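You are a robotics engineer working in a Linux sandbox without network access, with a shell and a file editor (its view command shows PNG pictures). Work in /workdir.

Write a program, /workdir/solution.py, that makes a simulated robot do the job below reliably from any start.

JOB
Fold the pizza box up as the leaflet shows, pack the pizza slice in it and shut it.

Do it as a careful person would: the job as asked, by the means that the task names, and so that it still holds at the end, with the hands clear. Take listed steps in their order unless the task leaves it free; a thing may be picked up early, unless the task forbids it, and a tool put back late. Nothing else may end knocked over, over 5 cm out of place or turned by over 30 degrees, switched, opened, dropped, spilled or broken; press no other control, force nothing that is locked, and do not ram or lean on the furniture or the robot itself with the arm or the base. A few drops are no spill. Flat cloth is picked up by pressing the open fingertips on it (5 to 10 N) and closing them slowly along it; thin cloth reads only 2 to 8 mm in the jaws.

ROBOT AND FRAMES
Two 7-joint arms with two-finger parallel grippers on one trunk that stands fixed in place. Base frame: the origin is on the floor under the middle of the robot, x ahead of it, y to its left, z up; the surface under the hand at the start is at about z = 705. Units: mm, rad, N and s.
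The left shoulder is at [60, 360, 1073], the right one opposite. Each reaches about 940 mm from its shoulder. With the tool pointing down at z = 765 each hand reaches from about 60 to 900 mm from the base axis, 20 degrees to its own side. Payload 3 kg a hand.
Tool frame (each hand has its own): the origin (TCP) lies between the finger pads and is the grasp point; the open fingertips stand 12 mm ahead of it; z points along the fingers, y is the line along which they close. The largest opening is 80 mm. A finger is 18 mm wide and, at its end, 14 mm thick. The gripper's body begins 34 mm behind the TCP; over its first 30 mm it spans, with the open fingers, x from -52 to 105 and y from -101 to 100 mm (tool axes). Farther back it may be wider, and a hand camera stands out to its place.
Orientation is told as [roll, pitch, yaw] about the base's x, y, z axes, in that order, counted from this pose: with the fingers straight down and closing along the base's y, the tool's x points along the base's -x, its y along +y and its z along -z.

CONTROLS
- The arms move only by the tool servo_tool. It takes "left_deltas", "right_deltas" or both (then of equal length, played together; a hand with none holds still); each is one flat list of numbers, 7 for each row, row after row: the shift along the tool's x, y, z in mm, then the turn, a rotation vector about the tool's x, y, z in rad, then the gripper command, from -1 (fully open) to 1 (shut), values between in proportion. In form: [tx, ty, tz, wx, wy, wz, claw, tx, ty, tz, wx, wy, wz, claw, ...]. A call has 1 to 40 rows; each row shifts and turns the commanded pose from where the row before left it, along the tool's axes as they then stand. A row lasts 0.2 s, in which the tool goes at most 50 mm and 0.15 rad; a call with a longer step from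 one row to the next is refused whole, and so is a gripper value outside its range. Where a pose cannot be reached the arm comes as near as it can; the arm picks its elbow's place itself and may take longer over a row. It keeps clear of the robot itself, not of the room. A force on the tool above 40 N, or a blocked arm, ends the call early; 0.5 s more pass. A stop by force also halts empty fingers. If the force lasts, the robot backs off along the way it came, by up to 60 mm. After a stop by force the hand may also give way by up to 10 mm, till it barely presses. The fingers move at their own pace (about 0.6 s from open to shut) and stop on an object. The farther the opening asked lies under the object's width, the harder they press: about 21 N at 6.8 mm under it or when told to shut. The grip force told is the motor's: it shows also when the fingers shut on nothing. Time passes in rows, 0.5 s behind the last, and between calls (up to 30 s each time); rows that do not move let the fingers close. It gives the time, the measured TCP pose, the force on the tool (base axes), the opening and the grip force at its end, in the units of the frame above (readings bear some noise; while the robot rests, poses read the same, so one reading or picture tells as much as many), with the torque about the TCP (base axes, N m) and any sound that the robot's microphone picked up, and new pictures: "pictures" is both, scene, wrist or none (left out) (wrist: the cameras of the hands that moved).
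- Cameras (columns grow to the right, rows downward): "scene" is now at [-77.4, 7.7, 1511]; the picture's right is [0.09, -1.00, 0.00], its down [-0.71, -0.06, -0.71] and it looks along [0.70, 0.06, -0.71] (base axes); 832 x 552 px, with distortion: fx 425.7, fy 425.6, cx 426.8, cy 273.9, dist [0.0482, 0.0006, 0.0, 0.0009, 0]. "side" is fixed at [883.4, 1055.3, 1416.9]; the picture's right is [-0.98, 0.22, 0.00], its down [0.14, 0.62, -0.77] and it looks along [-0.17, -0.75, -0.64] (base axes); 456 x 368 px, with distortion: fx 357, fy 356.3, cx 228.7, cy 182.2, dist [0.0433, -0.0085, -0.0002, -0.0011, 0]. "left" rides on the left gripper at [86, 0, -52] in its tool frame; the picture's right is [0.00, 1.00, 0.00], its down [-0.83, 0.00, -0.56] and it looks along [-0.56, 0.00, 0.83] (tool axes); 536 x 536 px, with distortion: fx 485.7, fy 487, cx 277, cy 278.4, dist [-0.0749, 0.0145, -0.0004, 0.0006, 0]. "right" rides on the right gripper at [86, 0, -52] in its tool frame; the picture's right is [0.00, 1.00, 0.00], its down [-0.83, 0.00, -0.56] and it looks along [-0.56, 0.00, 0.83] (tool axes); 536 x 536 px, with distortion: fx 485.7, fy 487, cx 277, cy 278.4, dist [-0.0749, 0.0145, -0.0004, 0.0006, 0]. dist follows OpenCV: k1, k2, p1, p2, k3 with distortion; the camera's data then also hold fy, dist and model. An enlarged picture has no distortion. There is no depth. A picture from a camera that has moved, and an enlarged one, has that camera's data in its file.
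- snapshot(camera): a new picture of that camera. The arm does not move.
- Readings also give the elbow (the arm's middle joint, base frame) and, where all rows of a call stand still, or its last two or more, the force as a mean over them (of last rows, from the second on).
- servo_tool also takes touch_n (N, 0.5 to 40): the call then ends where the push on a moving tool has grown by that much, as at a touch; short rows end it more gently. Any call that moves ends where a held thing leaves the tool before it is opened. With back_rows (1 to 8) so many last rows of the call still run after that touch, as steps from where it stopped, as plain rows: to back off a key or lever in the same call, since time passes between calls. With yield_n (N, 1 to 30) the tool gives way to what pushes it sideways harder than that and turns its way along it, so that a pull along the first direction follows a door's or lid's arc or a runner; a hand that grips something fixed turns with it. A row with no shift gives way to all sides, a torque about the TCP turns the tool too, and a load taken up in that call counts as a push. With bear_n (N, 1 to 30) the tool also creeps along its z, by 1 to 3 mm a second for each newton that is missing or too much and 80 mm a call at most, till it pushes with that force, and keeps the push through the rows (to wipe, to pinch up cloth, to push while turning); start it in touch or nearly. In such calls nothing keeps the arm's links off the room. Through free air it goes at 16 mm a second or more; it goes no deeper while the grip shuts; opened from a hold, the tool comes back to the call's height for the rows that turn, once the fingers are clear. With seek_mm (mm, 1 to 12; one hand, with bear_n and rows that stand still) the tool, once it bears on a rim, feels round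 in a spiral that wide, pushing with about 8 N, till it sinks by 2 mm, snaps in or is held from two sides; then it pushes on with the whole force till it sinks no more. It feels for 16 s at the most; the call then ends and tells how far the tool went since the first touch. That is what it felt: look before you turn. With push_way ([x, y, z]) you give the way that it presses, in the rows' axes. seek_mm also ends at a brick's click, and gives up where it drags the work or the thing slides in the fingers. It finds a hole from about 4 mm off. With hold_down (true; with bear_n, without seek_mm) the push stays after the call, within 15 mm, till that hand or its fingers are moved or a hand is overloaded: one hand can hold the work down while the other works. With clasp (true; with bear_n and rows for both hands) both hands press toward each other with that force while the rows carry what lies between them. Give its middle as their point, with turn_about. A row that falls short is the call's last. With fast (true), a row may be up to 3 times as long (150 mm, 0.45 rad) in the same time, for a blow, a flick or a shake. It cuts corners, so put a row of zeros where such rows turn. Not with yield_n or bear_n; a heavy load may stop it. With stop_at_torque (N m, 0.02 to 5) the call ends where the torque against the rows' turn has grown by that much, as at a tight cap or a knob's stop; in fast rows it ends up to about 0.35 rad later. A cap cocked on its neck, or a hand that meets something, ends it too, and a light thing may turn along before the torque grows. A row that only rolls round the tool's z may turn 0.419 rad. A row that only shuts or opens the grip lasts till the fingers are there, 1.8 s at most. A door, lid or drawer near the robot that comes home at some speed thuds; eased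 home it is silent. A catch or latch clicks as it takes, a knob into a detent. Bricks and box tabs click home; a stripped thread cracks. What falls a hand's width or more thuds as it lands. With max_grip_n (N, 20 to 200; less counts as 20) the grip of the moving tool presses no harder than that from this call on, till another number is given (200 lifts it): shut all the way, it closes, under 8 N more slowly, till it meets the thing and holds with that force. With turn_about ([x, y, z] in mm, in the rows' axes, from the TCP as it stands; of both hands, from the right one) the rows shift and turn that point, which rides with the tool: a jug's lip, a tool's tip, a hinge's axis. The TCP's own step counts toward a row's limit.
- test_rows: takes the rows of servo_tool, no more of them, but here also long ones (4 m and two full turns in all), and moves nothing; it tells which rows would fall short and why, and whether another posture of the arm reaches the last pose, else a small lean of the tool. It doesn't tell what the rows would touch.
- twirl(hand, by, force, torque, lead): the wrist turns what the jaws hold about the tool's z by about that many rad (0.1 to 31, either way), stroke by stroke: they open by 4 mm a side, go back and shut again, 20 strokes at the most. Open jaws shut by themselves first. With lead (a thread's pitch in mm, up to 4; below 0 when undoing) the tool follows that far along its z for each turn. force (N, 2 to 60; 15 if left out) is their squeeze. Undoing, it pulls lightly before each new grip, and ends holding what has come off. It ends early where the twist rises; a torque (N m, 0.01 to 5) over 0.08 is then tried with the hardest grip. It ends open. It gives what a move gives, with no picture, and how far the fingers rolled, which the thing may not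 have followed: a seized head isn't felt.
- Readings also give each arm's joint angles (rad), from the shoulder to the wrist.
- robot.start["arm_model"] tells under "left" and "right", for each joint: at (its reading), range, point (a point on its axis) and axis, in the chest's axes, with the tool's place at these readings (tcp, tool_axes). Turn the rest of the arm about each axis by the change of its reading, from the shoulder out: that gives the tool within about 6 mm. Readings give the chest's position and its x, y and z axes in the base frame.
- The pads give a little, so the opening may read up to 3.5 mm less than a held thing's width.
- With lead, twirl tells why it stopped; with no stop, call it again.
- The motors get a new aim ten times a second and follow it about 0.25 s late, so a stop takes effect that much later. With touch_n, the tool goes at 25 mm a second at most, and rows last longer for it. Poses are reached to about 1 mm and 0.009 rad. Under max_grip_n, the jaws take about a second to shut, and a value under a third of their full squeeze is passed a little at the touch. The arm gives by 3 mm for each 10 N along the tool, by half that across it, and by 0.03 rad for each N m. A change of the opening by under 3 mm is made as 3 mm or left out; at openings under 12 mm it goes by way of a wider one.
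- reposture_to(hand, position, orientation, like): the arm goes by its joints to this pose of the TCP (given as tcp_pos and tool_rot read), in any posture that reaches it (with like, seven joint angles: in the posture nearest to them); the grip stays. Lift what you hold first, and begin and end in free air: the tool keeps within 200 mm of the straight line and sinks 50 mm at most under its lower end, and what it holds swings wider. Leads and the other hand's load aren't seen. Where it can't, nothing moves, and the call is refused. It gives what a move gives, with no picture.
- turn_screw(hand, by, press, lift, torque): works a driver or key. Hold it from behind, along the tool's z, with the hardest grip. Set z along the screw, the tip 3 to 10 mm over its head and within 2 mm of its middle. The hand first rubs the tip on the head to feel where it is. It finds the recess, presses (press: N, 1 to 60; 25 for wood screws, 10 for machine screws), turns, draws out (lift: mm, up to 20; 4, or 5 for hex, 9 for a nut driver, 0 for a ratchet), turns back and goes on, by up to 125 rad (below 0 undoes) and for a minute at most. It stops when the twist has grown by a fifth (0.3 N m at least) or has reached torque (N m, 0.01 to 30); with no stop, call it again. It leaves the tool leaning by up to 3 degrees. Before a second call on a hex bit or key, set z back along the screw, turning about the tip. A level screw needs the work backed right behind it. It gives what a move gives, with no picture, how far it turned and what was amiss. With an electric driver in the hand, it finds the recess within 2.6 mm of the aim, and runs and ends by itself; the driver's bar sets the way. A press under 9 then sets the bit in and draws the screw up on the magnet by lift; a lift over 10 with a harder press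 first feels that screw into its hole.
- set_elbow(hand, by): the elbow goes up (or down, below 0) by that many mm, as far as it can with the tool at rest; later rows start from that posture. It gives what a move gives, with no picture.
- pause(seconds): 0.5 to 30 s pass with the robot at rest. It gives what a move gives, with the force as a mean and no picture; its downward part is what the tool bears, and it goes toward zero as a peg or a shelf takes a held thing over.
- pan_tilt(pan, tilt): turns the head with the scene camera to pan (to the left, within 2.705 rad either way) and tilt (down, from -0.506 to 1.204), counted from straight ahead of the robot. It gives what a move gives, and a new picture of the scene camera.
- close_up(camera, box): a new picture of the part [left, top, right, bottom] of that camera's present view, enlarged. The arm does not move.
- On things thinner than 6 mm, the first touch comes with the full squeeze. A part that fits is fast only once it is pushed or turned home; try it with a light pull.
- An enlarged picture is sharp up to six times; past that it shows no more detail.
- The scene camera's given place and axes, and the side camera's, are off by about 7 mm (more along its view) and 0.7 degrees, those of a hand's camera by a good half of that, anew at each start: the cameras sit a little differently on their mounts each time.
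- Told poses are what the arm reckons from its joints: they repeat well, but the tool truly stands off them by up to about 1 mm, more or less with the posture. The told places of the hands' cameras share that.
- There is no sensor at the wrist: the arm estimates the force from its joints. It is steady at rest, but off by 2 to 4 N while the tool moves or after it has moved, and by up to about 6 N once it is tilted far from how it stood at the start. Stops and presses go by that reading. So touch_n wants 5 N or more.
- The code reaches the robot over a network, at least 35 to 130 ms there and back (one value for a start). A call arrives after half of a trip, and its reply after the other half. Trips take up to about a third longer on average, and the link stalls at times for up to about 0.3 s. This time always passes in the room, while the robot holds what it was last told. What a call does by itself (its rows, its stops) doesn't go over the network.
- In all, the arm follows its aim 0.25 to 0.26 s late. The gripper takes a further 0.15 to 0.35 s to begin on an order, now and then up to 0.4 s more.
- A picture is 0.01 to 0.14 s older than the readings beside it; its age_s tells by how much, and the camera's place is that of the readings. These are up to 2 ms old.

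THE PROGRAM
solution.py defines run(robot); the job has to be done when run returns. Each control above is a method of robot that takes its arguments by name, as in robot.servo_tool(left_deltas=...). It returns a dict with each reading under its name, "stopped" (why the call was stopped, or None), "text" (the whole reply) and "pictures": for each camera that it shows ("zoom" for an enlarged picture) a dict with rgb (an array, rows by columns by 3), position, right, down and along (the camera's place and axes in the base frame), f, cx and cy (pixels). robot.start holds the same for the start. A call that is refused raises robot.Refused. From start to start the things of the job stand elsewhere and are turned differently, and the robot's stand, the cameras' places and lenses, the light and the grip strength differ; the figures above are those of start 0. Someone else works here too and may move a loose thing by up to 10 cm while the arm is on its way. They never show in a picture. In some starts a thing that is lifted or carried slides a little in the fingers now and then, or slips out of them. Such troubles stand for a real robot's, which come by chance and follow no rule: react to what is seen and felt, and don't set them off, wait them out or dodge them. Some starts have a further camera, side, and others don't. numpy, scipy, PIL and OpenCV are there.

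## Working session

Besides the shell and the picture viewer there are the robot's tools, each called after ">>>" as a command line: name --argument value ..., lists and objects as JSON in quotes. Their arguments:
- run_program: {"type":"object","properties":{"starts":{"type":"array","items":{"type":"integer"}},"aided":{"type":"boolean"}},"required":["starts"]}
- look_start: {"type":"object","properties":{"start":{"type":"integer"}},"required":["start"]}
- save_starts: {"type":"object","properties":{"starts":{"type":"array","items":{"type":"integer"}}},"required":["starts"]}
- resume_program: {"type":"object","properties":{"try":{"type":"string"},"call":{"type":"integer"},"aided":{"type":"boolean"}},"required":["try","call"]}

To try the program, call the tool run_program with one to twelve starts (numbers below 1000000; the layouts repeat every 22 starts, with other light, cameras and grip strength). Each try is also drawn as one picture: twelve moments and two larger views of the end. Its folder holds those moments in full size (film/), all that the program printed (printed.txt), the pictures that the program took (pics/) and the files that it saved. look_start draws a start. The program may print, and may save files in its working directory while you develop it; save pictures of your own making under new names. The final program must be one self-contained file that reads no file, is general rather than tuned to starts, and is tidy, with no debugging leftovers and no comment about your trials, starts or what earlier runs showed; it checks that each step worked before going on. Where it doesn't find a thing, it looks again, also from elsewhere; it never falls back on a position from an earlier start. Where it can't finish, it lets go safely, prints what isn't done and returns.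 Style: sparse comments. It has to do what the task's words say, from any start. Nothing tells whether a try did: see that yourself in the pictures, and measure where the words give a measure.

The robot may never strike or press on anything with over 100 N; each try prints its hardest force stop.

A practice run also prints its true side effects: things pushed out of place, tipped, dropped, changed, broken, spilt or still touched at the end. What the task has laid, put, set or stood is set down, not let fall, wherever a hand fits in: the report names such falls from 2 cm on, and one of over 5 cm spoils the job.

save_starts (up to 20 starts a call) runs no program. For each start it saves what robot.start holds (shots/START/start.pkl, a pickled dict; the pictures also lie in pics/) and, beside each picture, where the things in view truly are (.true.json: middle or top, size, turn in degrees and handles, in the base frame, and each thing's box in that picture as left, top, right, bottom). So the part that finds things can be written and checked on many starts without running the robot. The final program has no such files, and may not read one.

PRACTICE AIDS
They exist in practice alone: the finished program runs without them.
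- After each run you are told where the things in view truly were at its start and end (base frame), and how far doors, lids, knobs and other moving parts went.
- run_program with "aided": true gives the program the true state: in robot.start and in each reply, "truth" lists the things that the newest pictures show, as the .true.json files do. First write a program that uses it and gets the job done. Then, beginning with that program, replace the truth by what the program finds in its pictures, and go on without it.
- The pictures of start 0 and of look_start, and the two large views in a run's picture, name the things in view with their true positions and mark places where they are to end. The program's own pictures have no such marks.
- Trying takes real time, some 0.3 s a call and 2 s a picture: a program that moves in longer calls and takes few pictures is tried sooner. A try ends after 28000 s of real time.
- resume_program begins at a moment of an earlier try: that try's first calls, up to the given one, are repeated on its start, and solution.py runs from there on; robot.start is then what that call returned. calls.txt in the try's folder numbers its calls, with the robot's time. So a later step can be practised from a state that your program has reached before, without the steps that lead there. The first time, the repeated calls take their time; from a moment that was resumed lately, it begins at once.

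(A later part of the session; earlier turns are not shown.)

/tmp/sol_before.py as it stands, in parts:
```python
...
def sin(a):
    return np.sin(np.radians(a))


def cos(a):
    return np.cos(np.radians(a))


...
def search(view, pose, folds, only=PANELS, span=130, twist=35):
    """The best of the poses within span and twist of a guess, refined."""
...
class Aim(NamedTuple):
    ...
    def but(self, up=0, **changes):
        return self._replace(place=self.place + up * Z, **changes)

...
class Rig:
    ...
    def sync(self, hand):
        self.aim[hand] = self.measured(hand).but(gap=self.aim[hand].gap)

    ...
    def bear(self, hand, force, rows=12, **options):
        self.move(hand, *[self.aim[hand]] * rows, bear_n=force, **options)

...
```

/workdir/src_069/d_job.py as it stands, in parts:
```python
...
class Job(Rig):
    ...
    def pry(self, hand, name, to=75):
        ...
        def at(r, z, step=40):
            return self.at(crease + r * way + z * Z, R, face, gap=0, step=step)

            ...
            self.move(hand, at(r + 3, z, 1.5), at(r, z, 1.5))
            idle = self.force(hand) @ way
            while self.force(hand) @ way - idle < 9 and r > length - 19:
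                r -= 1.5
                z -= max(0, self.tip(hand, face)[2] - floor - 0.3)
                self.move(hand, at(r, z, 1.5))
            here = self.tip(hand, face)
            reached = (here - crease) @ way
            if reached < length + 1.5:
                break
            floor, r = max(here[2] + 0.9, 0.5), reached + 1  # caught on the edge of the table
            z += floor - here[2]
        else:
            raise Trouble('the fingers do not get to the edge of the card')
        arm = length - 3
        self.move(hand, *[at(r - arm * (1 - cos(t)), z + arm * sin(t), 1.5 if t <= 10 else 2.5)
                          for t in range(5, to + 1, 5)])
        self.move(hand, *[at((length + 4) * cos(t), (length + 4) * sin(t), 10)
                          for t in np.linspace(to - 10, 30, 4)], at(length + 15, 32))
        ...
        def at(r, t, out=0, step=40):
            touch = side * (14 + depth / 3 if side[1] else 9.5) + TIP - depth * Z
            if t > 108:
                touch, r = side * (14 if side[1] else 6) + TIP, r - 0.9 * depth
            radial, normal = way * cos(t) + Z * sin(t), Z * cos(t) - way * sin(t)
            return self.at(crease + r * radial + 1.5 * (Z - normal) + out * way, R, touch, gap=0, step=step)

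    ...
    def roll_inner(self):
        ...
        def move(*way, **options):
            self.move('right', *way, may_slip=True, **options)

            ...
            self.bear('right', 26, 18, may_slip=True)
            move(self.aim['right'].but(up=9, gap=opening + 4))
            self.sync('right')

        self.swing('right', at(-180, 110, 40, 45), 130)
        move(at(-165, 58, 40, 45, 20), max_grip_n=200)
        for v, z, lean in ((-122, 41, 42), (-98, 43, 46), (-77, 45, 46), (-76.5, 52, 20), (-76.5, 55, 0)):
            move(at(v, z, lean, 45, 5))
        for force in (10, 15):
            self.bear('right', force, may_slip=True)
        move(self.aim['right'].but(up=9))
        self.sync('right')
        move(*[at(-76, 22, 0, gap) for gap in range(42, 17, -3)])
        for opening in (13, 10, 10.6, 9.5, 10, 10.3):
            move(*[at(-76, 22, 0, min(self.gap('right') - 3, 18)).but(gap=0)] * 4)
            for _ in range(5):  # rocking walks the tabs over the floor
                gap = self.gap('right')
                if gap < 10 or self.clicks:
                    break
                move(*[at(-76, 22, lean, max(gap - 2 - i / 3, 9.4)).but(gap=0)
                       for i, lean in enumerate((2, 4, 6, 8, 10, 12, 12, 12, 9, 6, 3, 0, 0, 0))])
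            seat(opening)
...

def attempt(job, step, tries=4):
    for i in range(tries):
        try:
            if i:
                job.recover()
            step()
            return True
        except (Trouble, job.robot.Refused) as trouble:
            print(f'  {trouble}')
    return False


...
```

```bash
cd /workdir; sed -n '/^STEP 9/,/^STEP 10/p' runs/071_start222/trace.txt | sed 's/ serv / /; s/@.*[0-9] //' | cut -c1-170; cat src/a_model.py; cat runs/071_start223/states.txt | cut -c1-30
```

```text
STEP 9
165 426.6 swing<roll_inner r tip 1.0,-166.2,124.0 F 1.7,-1.4,-1.9 g 44.7 0.1N 
166 427.8 roll_inner<g r tip 0.3,-149.9,71.5 F 2.2,-1.8,-0.2 g 44.7 0.0N 
167 430.4 roll_inner<g r tip 0.4,-108.2,55.7 F 2.2,-2.8,-0.5 g 44.7 0.3N top=12 inner=79 front=57 
168 432.0 roll_inner<g r tip 0.2,-85.0,58.2 F 1.1,-3.2,-1.2 g 44.7 0.1N inner=76 front=74 far_front=88 
169 433.6 roll_inner<g r tip 0.6,-65.0,60.9 F 0.4,-3.7,-3.0 g 44.9 1.2N inner=69 front=85 
170 435.0 roll_inner<g r tip -0.1,-58.8,59.0 F 0.1,-1.6,-1.4 g 44.7 0.2N inner=83 front=86 far_front=89 
171 436.2 roll_inner<g r tip 0.2,-56.4,54.8 F 0.9,0.1,1.3 g 44.7 0.1N inner=95 top=15 
172 439.3 bear<roll_inner r tip 0.5,-56.1,20.8 F -0.7,-1.1,9.0 g 44.7 0.5N inner=119 front=89 top=18 near_front=90 
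173 442.3 bear<roll_inner r tip 0.6,-54.6,20.8 F -2.2,-1.3,15.3 g 44.7 0.1N inner=118 
174 443.1 roll_inner<g r tip 0.1,-55.6,21.7 F 3.4,3.7,-1.2 g 45.1 1.8N 
175 445.5 roll_inner<g r tip -0.4,-67.8,22.1 F -0.6,0.5,-1.6 g 17.8 12.2N inner=126 front=90 top=40 
176 446.9 roll_inner<g r tip 0.3,-72.1,21.8 F -0.2,-4.2,-2.4 g 8.8 39.6N inner=122 top=57 
177 448.8 seat<roll_inner r tip 0.1,-70.2,22.9 F 1.5,1.3,-1.9 g 13.4 1.6N top=52 
178 453.0 bear<seat r tip 0.9,-69.8,18.0 F -9.4,-6.4,26.9 g 14.5 6.1N inner=110 top=64 
179 454.3 seat<roll_inner r tip 0.6,-69.7,18.2 F -1.5,-1.0,11.2 g 17.6 0.5N top=62 
180 456.2 roll_inner<g r tip 0.8,-72.1,18.4 F 1.8,-4.1,4.1 g 9.0 38.7N inner=117 
181 458.1 seat<roll_inner r tip 0.3,-72.8,18.3 F 2.3,2.1,1.9 g 10.6 1.4N inner=119 
182 462.3 bear<seat r tip 1.1,-71.0,16.1 F -8.7,-4.0,27.1 g 11.0 3.8N inner=98 top=81 far=89 !heard: click, click
183 463.6 seat<roll_inner r tip 1.1,-71.6,16.2 F -0.5,0.0,10.6 g 14.1 0.1N 
184 465.4 seat<roll_inner r tip -1.5,-72.3,16.8 F 0.1,-2.7,0.1 g 14.1 0.1N 
185 469.7 bear<seat r tip -0.4,-70.6,15.3 F -8.6,-6.6,26.9 g 14.1 0.1N inner=92 top=89 
186 471.0 seat<roll_inner r tip -1.2,-70.8,15.5 F -2.4,-0.9,9.5 g 17.2 0.0N 
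187 474.0 let_go<roll_inner r tip -1.1,-72.4,79.2 F 1.5,1.0,-1.7 g 24.2 0.1N 
188 475.2 swing<roll_inner r tip -0.7,-71.9,105.0 F 0.4,-2.0,-1.4 g 24.2 0.1N 
189 476.7 swing<roll_inner r tip -0.1,-90.7,119.5 F 0.2,-0.1,-2.3 g 30.1 0.1N 
190 478.4 repo keep_elbow<swing 
STEP 10
"""Fold the pizza box as the leaflet shows, pack the slice in it and shut it.

Box frame: origin under the middle of the bottom, u across the box (away from the robot),
v toward the lid, z up from the table. Lengths in mm, angles in degrees.
"""
from typing import NamedTuple

import cv2
import numpy as np
from scipy.ndimage import map_coordinates
from scipy.optimize import least_squares
from scipy.spatial.transform import Rotation

TABLE = 705.0
HANDS = ('left', 'right')
OTHER = {'left': 'right', 'right': 'left'}
SHOULDER = {'left': np.array([60.0, 360.0]), 'right': np.array([60.0, -360.0])}
DOWN = np.diag([-1.0, 1.0, -1.0])
U, V, Z = np.eye(3)
PLATE_RADIUS, PLATE_FLOOR = 85, 5
SLICE_TOP, SAUCE_OFFSET, SAUCE_AREA = 30, 5.5, 2060


class Trouble(Exception):
    """A step did not come out as it should."""


def vec(*x):
    return np.array(x, float)


def sin(a):
    return np.sin(np.radians(a))


def cos(a):
    return np.cos(np.radians(a))


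def turn(*w):
    return Rotation.from_rotvec(w, degrees=True).as_matrix()


def ori(yaw, lean_u=0, lean_v=0):
    """Fingers down and turned by yaw, then the wrist leaned toward +u and +v."""
    return turn(-lean_v, lean_u, 0) @ turn(0, 0, yaw) @ DOWN


def frame(pose):
    """Axes and origin of a thing that lies on the table at (x, y, yaw)."""
    return turn(0, 0, pose[2]), vec(pose[0], pose[1], TABLE)


# ---------------------------------------------------------------- the blank

def both_halves(half):
    return half + [(-u, v) for u, v in half[::-1]]


def blank_panels():
    """name: (parent, point on the crease, way from the crease to the free edge, outline)"""
    panels = {
        'base': (None, None, None, both_halves([(76.5, -74.1), (76.5, 74.1)])),
        'front': ('base', (0, -74.1), (0, -1), both_halves([(76.5, -133), (76.5, -74.1)])),
        'top': ('front', (0, -133), (0, -1), both_halves([(73.7, -140), (73.7, -133)])),
        'inner': ('top', (0, -140), (0, -1), both_halves(
            [(22.5, -197.5), (24.5, -200), (54, -200), (56, -197.5), (70, -197.5), (73.7, -140)])),
        'back': ('base', (0, 74.1), (0, 1), both_halves([(76.5, 74.1), (76.5, 133)])),
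        'lid': ('back', (0, 133), (0, 1), both_halves([(72, 133), (72, 271)])),
        'flap': ('lid', (0, 271), (0, 1), both_halves([(67, 271), (56, 320.5)]))}
    side = [(76.5, -70.7), (135.8, -70.7), (135.8, 70.7), (76.5, 70.7)]
    ear = [(79, 70.7), (134, 70.7), (134, 111), (124.5, 130.3), (79, 130.3)]
    wing = [(72, 138.5), (80, 140), (90.5, 145.5), (101, 156.5), (112, 173.5), (122.5, 193), (122.5, 244),
            (72, 264)]
    for name, k in (('near', -1), ('far', 1)):
        panels[name] = ('base', (k * 76.5, 0), (k, 0), [(k * u, v) for u, v in side])
        panels[name + '_wing'] = ('lid', (k * 72, 202), (k, 0), [(k * u, v) for u, v in wing])
        for end, j in (('_front', -1), ('_back', 1)):
            panels[name + end] = (name, (k * 106, j * 70.7), (0, j), [(k * u, j * v) for u, v in ear])
    return panels


PANELS = blank_panels()


def placed(name, folds):
    """Rotation and shift that take a panel from the flat blank to its folded place."""
    parent, hinge, way, _ = PANELS[name]
    if parent is None:
        return np.eye(3), np.zeros(3)
    R, t = placed(parent, folds)
    hinge = vec(*hinge, 1.5)
    Q = turn(*np.cross(vec(*way, 0), Z) * folds.get(name, 0))
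    return R @ Q, t + R @ (hinge - Q @ hinge)


def family(names):
    """These panels and all that hang on them."""
    children = [name for name, panel in PANELS.items() if panel[0] in names]
    return set(names) | (family(children) if children else set())
0 0 0.0 {'pose': None, 'mounts
1 3 2.9 {'pose': array([636.33
2 41 74.8 {'pose': array([539.
3 69 134.5 {'pose': array([547
4 95 194.1 {'pose': array([539
5 106 231.2 {'pose': array([53
6 113 262.6 {'pose': array([53
7 124 301.0 {'pose': array([53
8 131 332.9 {'pose': array([53
9 164 418.5 {'pose': array([53
9 215 533.0 {'pose': array([54
10 244 595.7 {'pose': array([5
```

```bash
cd /workdir; for s in 213 216 219; do sed -n '/^STEP 9/,/^STEP 10/p' runs/069_start$s/trace.txt | sed 's/ serv / /; s/@.*[0-9] //; s/roll_inner/ri/' | cut -c1-150 | grep -v "swing\|keep_el"; done; for d in runs/06[39]_start*; do echo -n "$d "; sed -n '/^STEP 9/,/^STEP 10/p' $d/trace.txt | awk '/bear<seat/{s++} /roll_inner<g/{r++} END{print r, s}'; done
```

```text
STEP 9
167 441.4 ri<g r tip -1.2,-150.4,72.4 F -1.5,0.6,1.0 g 44.8 0.0N 
168 444.1 ri<g r tip -0.8,-108.9,56.2 F -1.6,-0.1,1.1 g 44.8 0.1N top=80 front=49 
169 445.8 ri<g r tip -0.5,-85.6,59.4 F -2.5,0.7,1.2 g 44.8 0.4N front=63 
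170 447.4 ri<g r tip -0.5,-65.1,61.2 F -1.3,-1.6,0.8 g 44.8 0.4N top=69 front=81 near_front=89 far_front=88 near=86 
171 448.8 ri<g r tip -0.5,-58.9,60.4 F -0.6,-0.2,1.6 g 44.8 0.0N top=81 inner=10 front=84 far_front=90 
172 450.1 ri<g r tip -0.7,-56.9,56.6 F -1.6,1.0,3.2 g 44.8 0.0N top=93 inner=12 near=90 far=90 
173 453.1 bear<ri r tip -0.3,-57.5,44.9 F -1.0,1.4,6.0 g 44.8 0.1N top=88 inner=34 front=86 
174 456.2 bear<ri r tip 0.2,-57.1,16.4 F -3.6,-1.5,13.0 g 44.8 0.7N inner=50 front=89 top=96 
175 457.1 ri<g r tip -0.5,-56.5,19.3 F -0.1,1.5,1.0 g 45.2 1.0N inner=48 
176 459.5 ri<g r tip -0.3,-63.4,22.8 F 0.8,9.2,1.4 g 21.7 19.3N inner=70 top=93 
177 461.9 ri<g r tip 0.2,-69.2,23.6 F -3.0,-3.7,6.2 g 9.1 43.3N inner=106 top=75 
178 463.7 seat<ri r tip -0.2,-71.2,21.7 F -1.3,2.1,0.3 g 13.3 1.0N inner=99 top=82 !heard: click, click
179 468.0 bear<seat r tip 1.0,-69.1,16.1 F -10.9,-5.0,26.1 g 13.3 0.1N front=90 inner=90 top=89 near_front=91 
180 469.4 seat<ri r tip 0.5,-70.0,16.4 F -4.6,0.8,7.1 g 17.1 0.1N 
181 471.8 let_go<ri r tip 0.6,-71.1,83.6 F -0.5,0.7,-0.7 g 24.3 0.0N 
STEP 10
STEP 9
175 457.9 ri<g r tip 0.6,-151.1,72.5 F 0.3,0.6,0.0 g 45.0 0.2N 
176 460.5 ri<g r tip 0.2,-108.0,57.0 F 0.5,-0.7,0.4 g 45.0 0.1N top=77 front=52 
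177 462.1 ri<g r tip 0.1,-85.6,59.9 F 0.4,0.4,-0.2 g 45.0 0.2N front=64 
178 463.7 ri<g r tip 0.3,-65.0,62.3 F 1.3,-1.2,0.5 g 45.0 0.4N top=67 front=82 near_front=89 far_front=89 
179 465.1 ri<g r tip -0.3,-58.9,60.6 F 0.3,-0.7,0.3 g 45.0 0.4N top=82 inner=6 front=84 
180 466.4 ri<g r tip 0.5,-57.1,56.3 F -0.7,-1.2,0.8 g 44.8 0.1N top=92 inner=11 front=86 far=90 
181 469.4 bear<ri r tip 0.5,-57.1,38.4 F -0.4,-0.9,3.3 g 45.0 0.1N inner=30 top=97 front=88 near=90 
182 472.4 bear<ri r tip 0.2,-56.6,15.3 F -6.8,-2.9,15.2 g 45.0 1.0N inner=49 
183 473.2 ri<g r tip -0.6,-56.9,17.4 F -1.0,2.2,-0.3 g 45.0 0.9N 
184 475.8 ri<g r tip 0.8,-63.9,23.9 F 0.1,6.6,1.4 g 20.5 24.5N inner=71 top=92 
185 477.4 ri<g r tip 0.9,-65.0,25.7 F -1.3,2.8,4.5 g 17.5 40.4N inner=84 top=83 
186 481.4 ri<g r tip 0.6,-69.9,24.0 F -3.5,1.3,2.0 g 9.2 44.1N inner=102 top=78 
187 484.0 seat<ri r tip 1.0,-70.9,22.6 F -0.8,-0.3,-1.1 g 13.2 0.1N inner=98 top=82 !heard: click, click
188 488.2 bear<seat r tip 1.5,-68.3,15.6 F -10.0,-6.8,26.7 g 13.2 0.0N inner=90 front=90 top=90 
189 489.5 seat<ri r tip 2.4,-69.7,15.6 F -1.3,-0.1,9.3 g 17.2 0.0N 
190 491.9 let_go<ri r tip 0.9,-70.5,80.3 F -0.5,-0.7,-0.7 g 24.2 0.0N 
STEP 10
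STEP 9
164 428.8 ri<g r tip 0.4,-148.9,72.9 F 1.9,0.4,2.5 g 45.0 0.1N 
165 431.5 ri<g r tip 0.5,-107.0,56.1 F 2.9,2.7,-0.4 g 45.0 0.0N top=80 front=51 
166 433.1 ri<g r tip 0.5,-84.4,58.9 F 0.1,1.6,1.3 g 45.0 0.2N top=82 front=64 
167 434.7 ri<g r tip 0.4,-63.5,61.2 F 1.4,1.6,2.8 g 45.0 0.3N top=70 front=83 near_front=89 far_front=89 
168 436.0 ri<g r tip 0.9,-57.7,60.3 F 2.4,0.2,1.3 g 45.0 0.0N top=82 inner=7 front=85 near_front=93 far_front=92 
169 437.2 ri<g r tip 0.9,-56.1,55.8 F 4.3,-0.2,2.2 g 44.6 0.1N top=95 inner=9 front=87 near=90 far=90 
170 440.2 bear<ri r tip 1.1,-55.2,44.1 F 3.8,2.0,6.0 g 45.0 0.2N inner=25 
171 443.2 bear<ri r tip 1.7,-55.8,15.7 F -2.8,-3.9,13.3 g 45.0 0.4N inner=49 front=89 top=97 near_front=90 far_front=90 
172 443.9 ri<g r tip 0.7,-55.3,17.9 F 3.2,2.5,-0.1 g 45.0 0.7N inner=47 
173 447.1 ri<g r tip -0.7,-63.7,23.5 F 3.4,7.4,-1.2 g 20.5 17.7N inner=74 top=90 near_back=88 
174 448.8 ri<g r tip -0.9,-65.0,24.5 F 1.1,4.4,2.4 g 16.9 35.0N inner=88 top=81 
175 452.2 ri<g r tip -0.6,-69.3,23.3 F 0.5,3.5,3.2 g 9.7 32.3N inner=109 top=69 
176 454.4 seat<ri r tip 0.1,-71.0,21.8 F 2.1,2.8,-0.9 g 13.3 0.5N 
177 458.6 bear<seat r tip 0.7,-69.1,17.9 F -7.8,-3.0,25.5 g 13.3 0.0N front=90 
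178 459.9 seat<ri r tip 0.5,-70.6,18.0 F -0.6,-1.1,8.3 g 17.3 0.1N 
179 461.4 ri<g r tip 0.2,-69.8,18.3 F 1.3,0.6,1.2 g 9.4 43.0N top=71 
180 463.2 seat<ri r tip -0.7,-70.8,17.2 F 2.3,5.5,0.2 g 10.4 1.9N inner=99 top=82 !heard: click, click
181 467.4 bear<seat r tip -0.0,-69.6,15.7 F -4.9,-1.5,24.5 g 10.4 0.7N inner=89 top=91 
182 468.7 seat<ri r tip -0.3,-70.8,16.2 F 0.3,3.3,5.6 g 14.4 0.0N 
183 470.4 seat<ri r tip -0.4,-72.1,17.8 F 1.6,3.6,-1.3 g 14.8 1.0N 
184 474.6 bear<seat r tip 2.2,-70.4,15.8 F -7.6,-4.0,25.1 g 14.4 0.0N 
185 475.9 seat<ri r tip 2.4,-72.0,15.8 F 2.0,1.0,10.2 g 17.3 0.1N 
186 478.1 let_go<ri r tip 1.0,-72.2,80.3 F 1.6,-0.7,0.0 g 24.5 0.1N 
STEP 10
runs/063_start10 10 3
runs/063_start155 10 3
runs/063_start156 10 1
runs/063_start158 11 1
runs/063_start165 11 1
runs/063_start168 11 4
runs/063_start169 11 4
runs/063_start170 10 3
runs/063_start172 10 3
runs/063_start173 11 1
runs/063_start175 10 3
runs/063_start8 12 1
runs/069_start201 10 3
runs/069_start207 10 1
runs/069_start209 10 3
runs/069_start210 12 4
runs/069_start212 13 3
runs/069_start213 9 1
runs/069_start214 16 5
runs/069_start215 11 1
runs/069_start216 10 1
runs/069_start217 10 3
runs/069_start218 10 3
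runs/069_start219 11 3
```

```bash
cd /workdir; ls dev src; cat src/mk; cat dev/res* 2>/dev/null | head -20
```

```text
dev:
b_vision_old.py
bench.py
bench2.py
bench3.py
bench4.py
bench5.py
blank.png
boxm.py
cal.py
crop.py
e1.py
e10.py
e11.py
e12.py
e13.py
e14.py
e15.py
e16.py
e17.py
e18.py
e19.py
e2.py
e3.py
e4.py
e5.py
e6.py
e7.py
e8.py
e9.py
film.py
grip.png
grips.py
holdf.py
kin.py
leaf.png
lib.py
m2.py
m3.py
mk
mock.py
mock2.py
mont.py
nul.py
ortho.png
ortho_raw.png
ov.py
ov0.png
ov1.png
ov2.py
pale.py
piv.py
prys.py
rep.py
replay.py
slices.py
steps.py
steps_ok043.py
summ.py
swv.py
tv1.py
tv2.py
tv3.py
tv4.py
tv5.py
util.py

src:
a_model.py
b_vision.py
c_rig.py
d_job.py
dbg.py
mk
t.py
x.py
#!/bin/bash
cd /workdir/src; cat a_model.py b_vision.py c_rig.py d_job.py $(for x in "$@"; do echo $x.py; done) > ../solution.py; python3 -m py_compile ../solution.py
```

```bash
cd /workdir; cat > dev/res <<'E'
#!/usr/bin/env python3
# dev/res RUN STEP LAST TRACE [nth]: builds a test solution that goes on at STEP of that run
import sys,os
run,step,last,trace=sys.argv[1:5]; nth=int(sys.argv[5]) if len(sys.argv)>5 else 0
L=[l for l in open(f'/workdir/runs/{run}/states.txt') if l.split()[0]==step][nth].split(' ',3)
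open('/workdir/src/t.py','w').write(open('/workdir/src/dbg.py').read()+f'OPT.update(fix=False,last={last},trace=[{trace}],state={L[3].strip()!r})\n')
os.system('/workdir/src/mk t'); print('resume',run,'call',L[1])
E
cat > dev/tr <<'E'
#!/bin/bash
# dev/tr RUN FROM TO
sed -n "/^STEP $2/,/^STEP $3/p" /workdir/runs/$1/trace.txt | sed 's/ serv / /; s/@[-0-9.,]* //; s/roll_inner/ri/' | cut -c1-160 | grep -v "swing\|keep_el"
E
chmod +x dev/res dev/tr
python3 - <<'E'
p='/workdir/src/d_job.py'; s=open(p).read()
old="""        for force in (10, 15):
            self.bear('right', force, may_slip=True)
        move(self.aim['right'].but(up=9))
        self.sync('right')
        move(*[at(-76, 22, 0, gap) for gap in range(42, 17, -3)])
"""
new="""        for z, gap in zip((46, 38, 32, 28, 25, 23, 22, 22, 22), range(42, 17, -3)):
            move(at(-76, z, 0, gap, 3))
"""
assert old in s; open(p,'w').write(s.replace(old,new))
E
dev/res 071_start223 9 10 9,10
```

```text
resume 071_start223 call 164
```

>>> resume_program --try "071_start223" --call 164 --aided true

```text
start 223: the program ran to its end; ended at 507 s after 52 calls; force stops 0; side effects: slice box lid is still touched; picture: runs/072_start223/film.png
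truly, at the start (base frame, mm): pizza box middle [635.0, 185.0, 706.0], turned -18.0 degrees; pizza slice middle [632.0, -128.0, 726.0], turned -89.0 degrees; pizza box inside top [636.0, 186.0, 708.0], turned -18.0 degrees; pizza plate middle [637.0, -128.0, 714.0], turned -89.0 degrees; pizza box inner wall middle [584.0, 23.0, 706.0], turned to -0.0 degrees (shut 90.0, open 0.0); pizza box left back ear middle [565.0, 312.0, 706.0], turned to 0.0 degrees (shut 90.0, open 0.0); pizza box back wall middle [667.0, 283.0, 706.0], turned to -0.0 degrees (shut 90.0, open 0.0); pizza box left lid wing middle [608.0, 409.0, 706.0], turned to 0.0 degrees (shut 90.0, open 0.0); pizza box lid middle [697.0, 377.0, 706.0], turned to 0.0 degrees (shut 90.0, open 0.0); pizza box left side middle [534.0, 217.0, 706.0], turned to -0.0 degrees (shut 90.0, open 0.0); pizza box wall top middle [594.0, 54.0, 706.0], turned to -0.0 degrees (shut 90.0, open 0.0); pizza box right back ear middle [767.0, 248.0, 706.0], turned to 0.0 degrees (shut 90.0, open 0.0); pizza box right lid wing middle [788.0, 352.0, 706.0], turned to 0.0 degrees (shut 90.0, open 0.0); pizza box lid flap middle [725.0, 467.0, 706.0], turned to 0.0 degrees (shut 90.0, open 0.0); pizza box front wall middle [604.0, 86.0, 706.0], turned to -0.0 degrees (shut 90.0, open 0.0); pizza box right side middle [736.0, 152.0, 706.0], turned to -0.0 degrees (shut 90.0, open 0.0)
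truly, at the end (base frame, mm): pizza box middle [581.0, 103.0, 707.0], turned 5.0 degrees; pizza slice middle [632.0, -128.0, 726.0], turned -89.0 degrees; pizza box inside top [581.0, 105.0, 708.0], turned 5.0 degrees; pizza box back wall middle [573.0, 206.0, 706.0], turned to -0.0 degrees (shut 90.0, open 0.0); pizza box lid middle [564.0, 304.0, 706.0], turned to 0.0 degrees (shut 90.0, open 0.0); pizza box right back ear middle [623.0, 179.0, 736.0], turned to 86.7 degrees (shut 90.0, open 0.0); pizza box left back ear middle [528.0, 170.0, 736.0], turned to 87.6 degrees (shut 90.0, open 0.0); pizza box right lid wing middle [658.0, 316.0, 707.0], turned to 0.1 degrees (shut 90.0, open 0.0); pizza box left lid wing middle [470.0, 300.0, 707.0], turned to 0.1 degrees (shut 90.0, open 0.0); pizza box lid flap middle [556.0, 398.0, 707.0], turned to 0.0 degrees (shut 90.0, open 0.0); pizza box left side middle [505.0, 96.0, 736.0], turned to 89.2 degrees (shut 90.0, open 0.0); pizza box inner wall middle [587.0, 36.0, 737.0], turned to 93.0 degrees (shut 90.0, open 0.0); pizza box front wall middle [588.0, 29.0, 736.0], turned to 89.5 degrees (shut 90.0, open 0.0); pizza box wall top middle [588.0, 32.0, 766.0], turned to 86.2 degrees (shut 90.0, open 0.0); pizza box left front ear middle [540.0, 28.0, 736.0], turned to 89.6 degrees (shut 90.0, open 0.0); pizza plate middle [637.0, -128.0, 714.0], turned -89.0 degrees
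truly, parts that move: pizza box inner wall turns from 90 (shut) to 0 (open) degrees: -0 at the start, -0 to 127.2 on the way, 93 at the end; pizza box left back ear turns from 90 (shut) to 0 (open) degrees: 0 at the start, -27.7 to 148.1 on the way, 87.6 at the end; pizza box back wall turns from 90 (shut) to 0 (open) degrees: -0 at the start, -4.3 to 0.8 on the way, -0 at the end; pizza box left lid wing turns from 90 (shut) to 0 (open) degrees: 0 at the start, 0 to 0.1 on the way, 0.1 at the end; pizza box lid turns from 90 (shut) to 0 (open) degrees: 0 at the start, 0 to 3.1 on the way, 0 at the end; pizza box left side turns from 90 (shut) to 0 (open) degrees: -0 at the start, -0.5 to 147.9 on the way, 89.2 at the end; pizza box wall top turns from 90 (shut) to 0 (open) degrees: -0 at the start, -0.2 to 89.1 on the way, 86.2 at the end; pizza box right back ear turns from 90 (shut) to 0 (open) degrees: 0 at the start, -27.8 to 146.9 on the way, 86.7 at the end
[9] [10]  (0.4,0.5,-0.6 q0.9) W(0.5,0.8,-0.5)  (0.1,0.0,-0.6 q1.0)  (-0.7,2.7,-0.6 q1.0) W(-0.8,2.2,-0.6) The box is folded, packed and shut.
```

```bash
cd /workdir; d=$(ls runs | tail -1); echo $d; dev/tr $d 9 11
```

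```text
072_start223
STEP 9
3 423.6 ri<g r tip -0.9,-148.6,71.7 F -0.3,0.2,-0.4 g 44.8 0.2N 
4 426.2 ri<g r tip -0.7,-106.2,56.1 F 0.2,-1.4,2.2 g 45.1 0.5N top=13 inner=78 front=59 
5 428.5 ri<g r tip -0.9,-82.8,58.3 F 0.7,-1.0,2.6 g 45.1 0.4N inner=72 front=77 near_front=88 far_front=88 
6 430.1 ri<g r tip -1.5,-62.1,60.1 F 0.3,-1.7,-0.1 g 45.1 0.9N inner=66 front=88 
7 431.5 ri<g r tip -1.7,-56.1,59.5 F -1.0,-1.9,0.1 g 45.1 0.1N inner=80 
8 432.7 ri<g r tip -1.0,-54.5,55.4 F 1.0,0.6,1.9 g 44.8 0.2N inner=93 top=16 near_front=90 far_front=90 
9 434.1 ri<g r tip -1.2,-55.2,45.4 F -1.1,0.5,1.5 g 42.0 1.0N inner=103 top=18 front=90 
10 435.3 ri<g r tip -1.2,-56.5,39.2 F -0.2,0.5,3.0 g 39.2 1.0N inner=112 
11 436.9 ri<g r tip -1.3,-58.7,33.3 F 0.6,1.2,0.2 g 35.6 0.9N inner=120 !stopped in row 3 (right hand): the held thing left the tool; the commanded pose is now 
12 438.6 ri<g r tip 0.5,-59.9,29.9 F -0.5,0.1,-0.4 g 33.0 1.4N inner=126 !stopped in row 2 (right hand): the held thing left the tool; the commanded pose is now
13 439.6 ri<g r tip 0.4,-60.9,28.2 F -1.7,-2.4,5.4 g 30.8 3.0N top=20 
14 440.9 ri<g r tip 0.6,-62.2,26.2 F 0.5,-0.3,5.6 g 28.0 5.4N top=25 
15 442.2 ri<g r tip 0.6,-63.4,25.1 F -0.6,-1.6,6.7 g 25.8 6.2N top=29 
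16 443.5 ri<g r tip 0.6,-64.8,24.6 F 2.4,2.0,3.1 g 22.4 7.5N top=34 
17 444.8 ri<g r tip 0.4,-66.5,23.3 F -0.6,0.8,3.5 g 19.6 8.3N inner=124 top=40 
18 447.1 ri<g r tip 0.4,-71.5,22.7 F -0.3,-9.4,4.6 g 8.7 37.8N inner=122 top=57 
19 448.8 seat<ri r tip -0.1,-69.5,22.3 F 1.3,2.9,1.0 g 13.4 2.1N top=52 
20 453.0 bear<seat r tip -0.0,-69.0,18.2 F -7.4,-5.0,24.7 g 14.6 5.9N inner=108 top=65 
21 454.3 seat<ri r tip -0.1,-69.0,18.4 F -1.7,0.6,10.2 g 17.6 0.0N top=63 
22 455.7 ri<g r tip -0.0,-71.4,18.5 F -0.9,-2.5,4.2 g 9.0 37.6N inner=116 
23 457.5 seat<ri r tip -0.3,-72.2,18.6 F 1.7,4.3,1.9 g 10.6 1.5N inner=118 
24 461.6 bear<seat r tip 0.4,-70.5,16.3 F -8.3,-3.0,27.3 g 10.9 2.2N inner=99 top=82 near=89 far=89 !heard: click, click
25 462.9 seat<ri r tip -0.1,-71.2,16.9 F -3.3,2.8,9.9 g 14.0 0.0N 
26 465.5 seat<ri r tip 1.0,-72.7,18.4 F -1.3,1.2,-0.3 g 14.0 0.1N 
27 469.6 bear<seat r tip 1.7,-70.7,15.7 F -6.5,-3.3,25.4 g 14.0 0.1N inner=92 top=89 
28 470.9 seat<ri r tip 1.7,-71.8,15.6 F -0.4,1.7,9.2 g 16.8 0.1N 
29 473.8 let_go<ri r tip 0.9,-73.0,80.7 F -1.1,1.1,0.2 g 23.8 0.1N 
STEP 10
35  snap view<view 
  SEE  (0.4,0.5,-0.6 q0.9)
37  snap view<view 
  WATCH 0.5,0.8,-0.5
39 486.9 pinch<place_tray r tip 0.7,-69.9,25.7 F 0.2,1.6,0.2 g 9.5 19.7N 
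40 488.1 pinch<place_tray r tip 0.7,-69.9,25.6 F 0.3,1.6,0.1 g 9.5 19.9N 
41 490.8 place_tray<hold_lid r tip 0.2,-69.5,25.7 F -0.2,0.2,-0.2 g 9.5 19.8N 
42 492.8 let_go<place_tray r tip 0.3,-69.7,94.9 F -0.0,0.9,-1.3 g 23.5 0.0N top=86 
44  snap view<view 
  SEE  (0.1,0.0,-0.6 q1.0)
46  snap view<view 
  SEE  (-0.7,2.7,-0.6 q1.0)
50 504.5 press<hold r tip -0.7,152.3,7.2 F -1.0,1.1,-0.5 g 43.4 0.0N 
51 506.7 bear<bear_down r tip 1.7,153.8,6.5 F -7.5,-2.8,24.2 g 43.7 0.0N 
52  snap view<view 
  WATCH -0.8,2.2,-0.6
```

```bash
cd /workdir; cat > dev/hang.py <<'E'
import glob,re,sys,numpy as np
for d in sorted(sum([glob.glob(f'runs/{r}_start*') for r in sys.argv[1:]],[])):
    try: t=open(d+'/trace.txt').read(); pr=open(d+'/printed.txt').read()
    except: continue
    m=re.search(r'edge (\d+)',pr); c=re.search(r'cal \S+ at \[\s*(\S+?)\.?\s+(\S+?)\.?\s+(\S+?)\.?\s*\]',pr)
    if not(m and c): continue
    e=int(m.group(1)); x,y,w=[float(v) for v in c.groups()]; w=np.radians(w); cx=x-135.8*np.cos(w)+35*np.sin(w)
    out=[]
    for part in t.split('STEP ')[1:]:
        if part.startswith('2\n'):
            L=[re.search(r'tip (\S+),(\S+),(\S+) F',l) for l in part.split('\n') if 'pry<stand' in l]
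            if L: out.append(f'n{len(L)} z0 {L[0].group(3)} end {L[-3].group(1)},{L[-3].group(3)}')
    print(d[5:],'card-edge',round(cx-e),out)
E
python3 dev/hang.py 053 062 063 069 071 | sort -k3 -n
```

```text
069_start215 card-edge -55 ['n13 z0 -0.1 end -142.0,-1.3']
053_start44 card-edge -49 ['n12 z0 -0.6 end -143.2,-0.8']
053_start61 card-edge -48 ['n14 z0 -1.6 end -140.6,-3.1']
053_start5 card-edge -36 ['n12 z0 -1.1 end -142.0,-1.4']
069_start216 card-edge -35 ['n11 z0 -1.1 end -144.9,-1.8']
069_start219 card-edge -33 ['n14 z0 -1.0 end -140.6,-1.6']
071_start223 card-edge -32 ['n15 z0 -2.7 end -141.1,-4.2']
063_start172 card-edge -31 ['n14 z0 -0.9 end -140.4,-1.3']
063_start175 card-edge -30 ['n13 z0 -1.0 end -142.2,-0.9']
069_start214 card-edge -29 ['n12 z0 -1.8 end -144.0,-1.8']
069_start201 card-edge -27 ['n13 z0 -1.6 end -142.1,-1.7']
069_start217 card-edge -26 ['n13 z0 -0.9 end -143.0,-1.0']
063_start170 card-edge -23 ['n10 z0 -3.1 end -144.9,-4.2']
069_start207 card-edge -23 ['n14 z0 -0.8 end -140.3,-1.0']
053_start117 card-edge -19 ['n14 z0 -1.3 end -140.9,-1.2']
053_start31 card-edge -18 ['n13 z0 -0.7 end -142.5,-0.9']
063_start165 card-edge -18 ['n12 z0 -3.6 end -143.5,-5.9']
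053_start7 card-edge -17 ['n13 z0 0.1 end -141.4,-0.0']
069_start209 card-edge -15 ['n14 z0 -0.8 end -143.2,-1.1']
063_start155 card-edge -14 ['n13 z0 -2.6 end -142.8,-2.8']
063_start173 card-edge -13 ['n13 z0 -1.0 end -143.3,-1.9']
071_start222 card-edge -12 ['n13 z0 -1.3 end -143.6,-2.1']
069_start218 card-edge -7 ['n12 z0 -1.9 end -143.7,-2.2']
063_start156 card-edge -5 ['n14 z0 -2.3 end -142.5,-2.9']
069_start210 card-edge -5 ['n8 z0 -1.6 end -150.7,-1.7', 'n8 z0 -1.2 end -150.6,-1.1', 'n20 z0 -1.7 end -145.1,1.9']
053_start56 card-edge -1 ['n6 z0 -2.3 end -155.2,-1.7', 'n5 z0 -0.8 end -155.6,-0.3', 'n6 z0 -1.2 end -155.5,-1.0', 'n10 z0 1.4 end -145.8,1.8']
063_start168 card-edge 0 ['n9 z0 -1.0 end -147.9,-0.9']
053_start10 card-edge 4 ['n5 z0 -1.7 end -153.6,-1.4', 'n6 z0 -0.2 end -153.6,1.5', 'n6 z0 -3.3 end -154.4,-4.6', 'n5 z0 -2.3 end -153.8,-2.0']
063_start10 card-edge 5 ['n18 z0 -1.4 end -144.6,1.9']
069_start212 card-edge 5 ['n11 z0 -1.7 end -147.1,-1.8']
069_start213 card-edge 5 ['n17 z0 -1.8 end -144.4,1.6']
063_start169 card-edge 9 ['n10 z0 1.7 end -146.3,1.8']
063_start8 card-edge 11 ['n9 z0 -1.7 end -149.3,-1.1']
063_start158 card-edge 13 ['n11 z0 1.6 end -144.6,2.1']
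053_start13 card-edge 16 ['n10 z0 1.6 end -146.3,1.8']
053_start8 card-edge 16 ['n6 z0 -1.3 end -154.2,-0.8', 'n6 z0 -1.4 end -154.4,-1.1', 'n6 z0 -2.9 end -154.6,-3.8', 'n6 z0 -1.2 end -154.0,-1.0']
```

```bash
cd /workdir; python3 - <<'E'
p='/workdir/src/d_job.py'; s=open(p).read()
old="""            if reached < length + 1.5:
                break
"""
new="""            hangs_at_edge = here[2] < -0.5 and abs(at(length, 0).place[0] - self.edge) < 28
            if reached < length + 1.5 and not hangs_at_edge:
                break
"""
assert old in s; s=s.replace(old,new)
s=s.replace("def attempt(job, step, tries=4):","def attempt(job, step, tries=5):")
open(p,'w').write(s)
E
dev/res 069_start210 2 2 2
```

```text
resume 069_start210 call 54
```

>>> resume_program --try "069_start210" --call 54 --aided true

```text
start 210: the program ran to its end; ended at 224 s after 63 calls; force stops 0; side effects: slice box inner is still touched; picture: runs/073_start210/film.png
truly, at the start (base frame, mm): pizza box middle [601.0, 223.0, 706.0], turned 26.0 degrees; pizza slice middle [560.0, -74.0, 726.0], turned -89.0 degrees; pizza box inside top [601.0, 225.0, 708.0], turned 26.0 degrees; pizza plate middle [565.0, -74.0, 714.0], turned -89.0 degrees; pizza box left lid wing middle [428.0, 368.0, 706.0], turned to 0.0 degrees (shut 90.0, open 0.0); pizza box left back ear middle [463.0, 268.0, 706.0], turned to 0.0 degrees (shut 90.0, open 0.0); pizza box left front ear middle [549.0, 87.0, 706.0], turned to -0.0 degrees (shut 90.0, open 0.0); pizza box lid middle [514.0, 406.0, 706.0], turned to 0.0 degrees (shut 90.0, open 0.0); pizza box back wall middle [557.0, 317.0, 706.0], turned to -0.0 degrees (shut 90.0, open 0.0); pizza box left side middle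 [506.0, 177.0, 706.0], turned to -0.0 degrees (shut 90.0, open 0.0); pizza box lid flap middle [474.0, 490.0, 706.0], turned to 0.0 degrees (shut 90.0, open 0.0); pizza box right lid wing middle [598.0, 449.0, 706.0], turned to 0.0 degrees (shut 90.0, open 0.0); pizza box inner wall middle [675.0, 71.0, 706.0], turned to -0.0 degrees (shut 90.0, open 0.0); pizza box right back ear middle [654.0, 359.0, 706.0], turned to 0.0 degrees (shut 90.0, open 0.0); pizza box wall top middle [660.0, 100.0, 706.0], turned to -0.0 degrees (shut 90.0, open 0.0); pizza box front wall middle [646.0, 130.0, 706.0], turned to -0.0 degrees (shut 90.0, open 0.0)
truly, at the end (base frame, mm): pizza box middle [530.0, 244.0, 707.0], turned -13.0 degrees; pizza slice middle [560.0, -74.0, 726.0], turned -89.0 degrees; pizza box inside top [531.0, 246.0, 708.0], turned -13.0 degrees; pizza box inner wall middle [493.0, 79.0, 706.0], turned to 0.2 degrees (shut 90.0, open 0.0); pizza box wall top middle [500.0, 111.0, 706.0], turned to -0.2 degrees (shut 90.0, open 0.0); pizza box front wall middle [508.0, 143.0, 707.0], turned to -0.0 degrees (shut 90.0, open 0.0); pizza box left front ear middle [427.0, 165.0, 736.0], turned to -10.0 degrees (shut 90.0, open 0.0); pizza box right front ear middle [612.0, 124.0, 707.0], turned to 1.3 degrees (shut 90.0, open 0.0); pizza plate middle [565.0, -74.0, 714.0], turned -89.0 degrees; pizza box left side middle [454.0, 261.0, 736.0], turned to 86.7 degrees (shut 90.0, open 0.0); pizza box right side middle [634.0, 221.0, 707.0], turned to 0.0 degrees (shut 90.0, open 0.0); pump tray middle [686.0, 70.0, 558.0], turned 0.0 degrees; pizza box back wall middle [553.0, 346.0, 707.0], turned to -0.0 degrees (shut 90.0, open 0.0); pizza box lid middle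 [575.0, 442.0, 707.0], turned to -0.0 degrees (shut 90.0, open 0.0); pizza box left back ear middle [471.0, 360.0, 736.0], turned to -10.1 degrees (shut 90.0, open 0.0); pizza box lid flap middle [595.0, 533.0, 707.0], turned to 0.3 degrees (shut 90.0, open 0.0)
truly, parts that move: pizza box left lid wing turns from 90 (shut) to 0 (open) degrees: 0 at the start, 0 to 0.1 on the way, 0.1 at the end; pizza box left back ear turns from 90 (shut) to 0 (open) degrees: 0 at the start, -24.7 to 0 on the way, -10.1 at the end; pizza box left front ear turns from 90 (shut) to 0 (open) degrees: -0 at the start, -24.4 to 0.8 on the way, -10 at the end; pizza box lid turns from 90 (shut) to 0 (open) degrees: 0 at the start, 0 to 0.1 on the way, -0 at the end; pizza box back wall turns from 90 (shut) to 0 (open) degrees: -0 at the start, -0.2 to 0.2 on the way, -0 at the end; pizza box left side turns from 90 (shut) to 0 (open) degrees: -0 at the start, -0 to 146.9 on the way, 86.7 at the end; pizza box lid flap turns from 90 (shut) to 0 (open) degrees: 0 at the start, 0 to 0.3 on the way, 0.3 at the end; pizza box right lid wing turns from 90 (shut) to 0 (open) degrees: 0 at the start, 0 to 0.1 on the way, 0 at the end
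[2] near=-0/1 (-0.6,1.4,-0.0 q1.0)   the panel has stayed at -0 degrees
near=-0/1 (-0.9,1.1,-0.1 q1.0) [2] near=34/35 (-0.9,1.4,-0.0 q1.0)  (-1.0,1.3,-0.0 q1.0) The box is folded, packed and shut.
```

```bash
cd /workdir; d=$(ls runs | tail -1); echo $d; dev/tr $d 2 3
```

```text
073_start210
STEP 2
4 112.3 pry<stand_up l tip -155.2,-35.2,-1.3 F 0.4,-0.9,1.7 g 0.0 27.5N 
5 113.5 pry<stand_up l tip -152.9,-34.4,-1.0 F -0.2,-0.6,1.9 g 0.0 27.3N 
6 114.3 pry<stand_up l tip -151.0,-34.2,-1.9 F 0.2,-0.9,2.0 g 0.0 27.6N 
7 115.2 pry<stand_up l tip -150.8,-34.4,-1.8 F -1.7,0.5,1.8 g 0.0 27.6N 
8 116.0 pry<stand_up l tip -150.8,-34.5,-1.8 F -8.5,0.4,2.6 g 0.0 27.7N 
9 116.8 pry<stand_up l tip -150.8,-34.5,-1.8 F -11.4,1.3,3.2 g 0.0 27.8N 
10 119.0 pry<stand_up l tip -151.4,-34.1,2.2 F -0.8,-1.1,0.7 g 0.0 28.2N 
11 120.0 pry<stand_up l tip -150.5,-34.6,1.6 F -1.1,-0.7,1.1 g 0.0 28.0N 
12 120.8 pry<stand_up l tip -150.4,-34.5,1.6 F -6.4,-0.8,1.5 g 0.0 27.1N 
13 121.7 pry<stand_up l tip -150.4,-34.5,1.6 F -9.2,0.2,2.1 g 0.0 27.4N 
14 122.5 pry<stand_up l tip -150.3,-34.5,1.6 F -12.7,-1.2,2.7 g 0.0 28.0N 
15 129.9 pry<stand_up l tip -104.3,-34.1,56.1 F -0.9,-0.7,0.3 g 0.0 27.4N 
16 132.4 pry<stand_up l tip -164.4,-34.7,32.6 F 1.0,-0.8,0.8 g 0.0 27.9N 
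20  snap view<view 
  SEE near=-0/1 (-0.6,1.4,-0.0 q1.0)
21 141.7 free_hands<recover l tip -5.9,227.4,297.1 F 0.2,-0.9,0.4 g 80.1 0.1N r tip -1.6,-169.8,227.8 F -0.8,0.4,-0.4 g 80.1 0.1N 
27  snap view<view 
  SEE near=-0/1 (-0.9,1.1,-0.1 q1.0)
STEP 2
29 151.7 press<hold r tip -0.1,-168.0,5.8 F 1.1,-0.4,1.7 g 80.1 0.1N 
30 154.0 bear<bear_down r tip 0.0,-167.8,4.6 F -3.8,-8.8,25.9 g 80.1 0.1N 
33 160.8 pry<stand_up l tip -155.9,-35.3,-2.2 F -0.6,-0.9,1.1 g 0.0 26.6N 
34 162.1 pry<stand_up l tip -153.4,-35.0,-2.5 F -0.9,-1.3,1.3 g 0.0 26.6N 
35 162.9 pry<stand_up l tip -153.0,-35.3,-3.0 F -6.1,-1.8,0.6 g 0.0 26.6N 
36 163.7 pry<stand_up l tip -153.0,-35.4,-3.0 F -9.2,0.1,2.0 g 0.0 26.9N 
37 164.5 pry<stand_up l tip -152.9,-35.4,-3.0 F -12.7,-1.3,2.5 g 0.0 26.9N 
38 166.9 pry<stand_up l tip -154.2,-34.5,2.5 F -0.9,-0.2,0.7 g 0.0 26.7N 
39 168.0 pry<stand_up l tip -152.4,-34.8,1.8 F -2.7,-1.5,1.3 g 0.0 27.1N 
40 168.8 pry<stand_up l tip -152.3,-34.9,1.8 F -7.4,-1.3,1.5 g 0.0 26.8N 
41 169.6 pry<stand_up l tip -152.3,-34.9,1.8 F -10.2,-0.2,1.9 g 0.0 26.7N 
42 171.6 pry<stand_up l tip -153.6,-34.5,3.0 F -0.0,-0.8,1.1 g 0.0 27.2N 
43 172.7 pry<stand_up l tip -152.4,-35.2,2.4 F -0.9,-1.1,1.1 g 0.0 27.5N 
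44 173.5 pry<stand_up l tip -150.5,-34.8,2.5 F -0.9,-1.0,0.8 g 0.0 26.7N 
45 174.3 pry<stand_up l tip -149.5,-34.4,2.9 F -1.0,-1.2,0.5 g 0.0 26.8N 
46 175.1 pry<stand_up l tip -147.9,-35.1,3.2 F -1.1,-0.9,0.8 g 0.0 26.9N 
47 176.2 pry<stand_up l tip -146.9,-34.8,2.3 F -3.8,0.6,0.9 g 0.0 26.9N 
48 177.0 pry<stand_up l tip -146.2,-34.2,2.4 F -6.0,1.2,1.7 g 0.0 26.7N 
49 177.8 pry<stand_up l tip -145.2,-34.1,2.0 F -7.2,2.3,1.9 g 0.0 26.6N 
50 178.6 pry<stand_up l tip -144.0,-33.9,1.9 F -9.6,3.5,3.1 g 0.0 26.3N 
51 186.0 pry<stand_up l tip -100.9,-34.2,56.4 F -4.0,1.1,3.8 g 0.0 26.9N near=74 
52 188.4 pry<stand_up l tip -164.8,-34.5,32.0 F -0.2,-1.0,1.2 g 0.0 26.9N near=35 
54  snap view<view 
  SEE near=34/35 (-0.9,1.4,-0.0 q1.0)
56 197.1 push<stand_up l tip -157.7,-34.6,16.8 F -0.3,-1.1,1.5 g 0.0 28.0N 
57 204.3 push<stand_up l tip -58.5,-34.7,32.4 F -4.9,-2.7,5.7 g 0.0 28.2N near=136 
58 207.9 bear<push l tip -54.0,-34.5,25.9 F 2.2,1.2,21.5 g 0.0 27.4N near=145 near_front=-18 near_back=-18 
59 214.6 paus pause<push near=147 near_front=-24 near_back=-25 
60 218.2 push<stand_up l tip -136.6,-35.6,37.2 F -0.4,-0.5,2.3 g 0.0 28.0N near=87 near_front=-10 near_back=-10 
63  snap view<view 
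  SEE  (-1.0,1.3,-0.0 q1.0)
```

```bash
cd /workdir; sed -i 's/max(here\[2\] + 0.9, 0.5), reached + 1/max(here[2] + 0.9, 1.2), reached + 1/' src/d_job.py; grep -n "here\[2\]" src/d_job.py; dev/res 069_start210 2 2 2
```

```text
271:            hangs_at_edge = here[2] < -0.5 and abs(at(length, 0).place[0] - self.edge) < 28
274:            floor, r = max(here[2] + 0.9, 1.2), reached + 1  # caught on the edge of the table
275:            z += floor - here[2]
resume 069_start210 call 54
```

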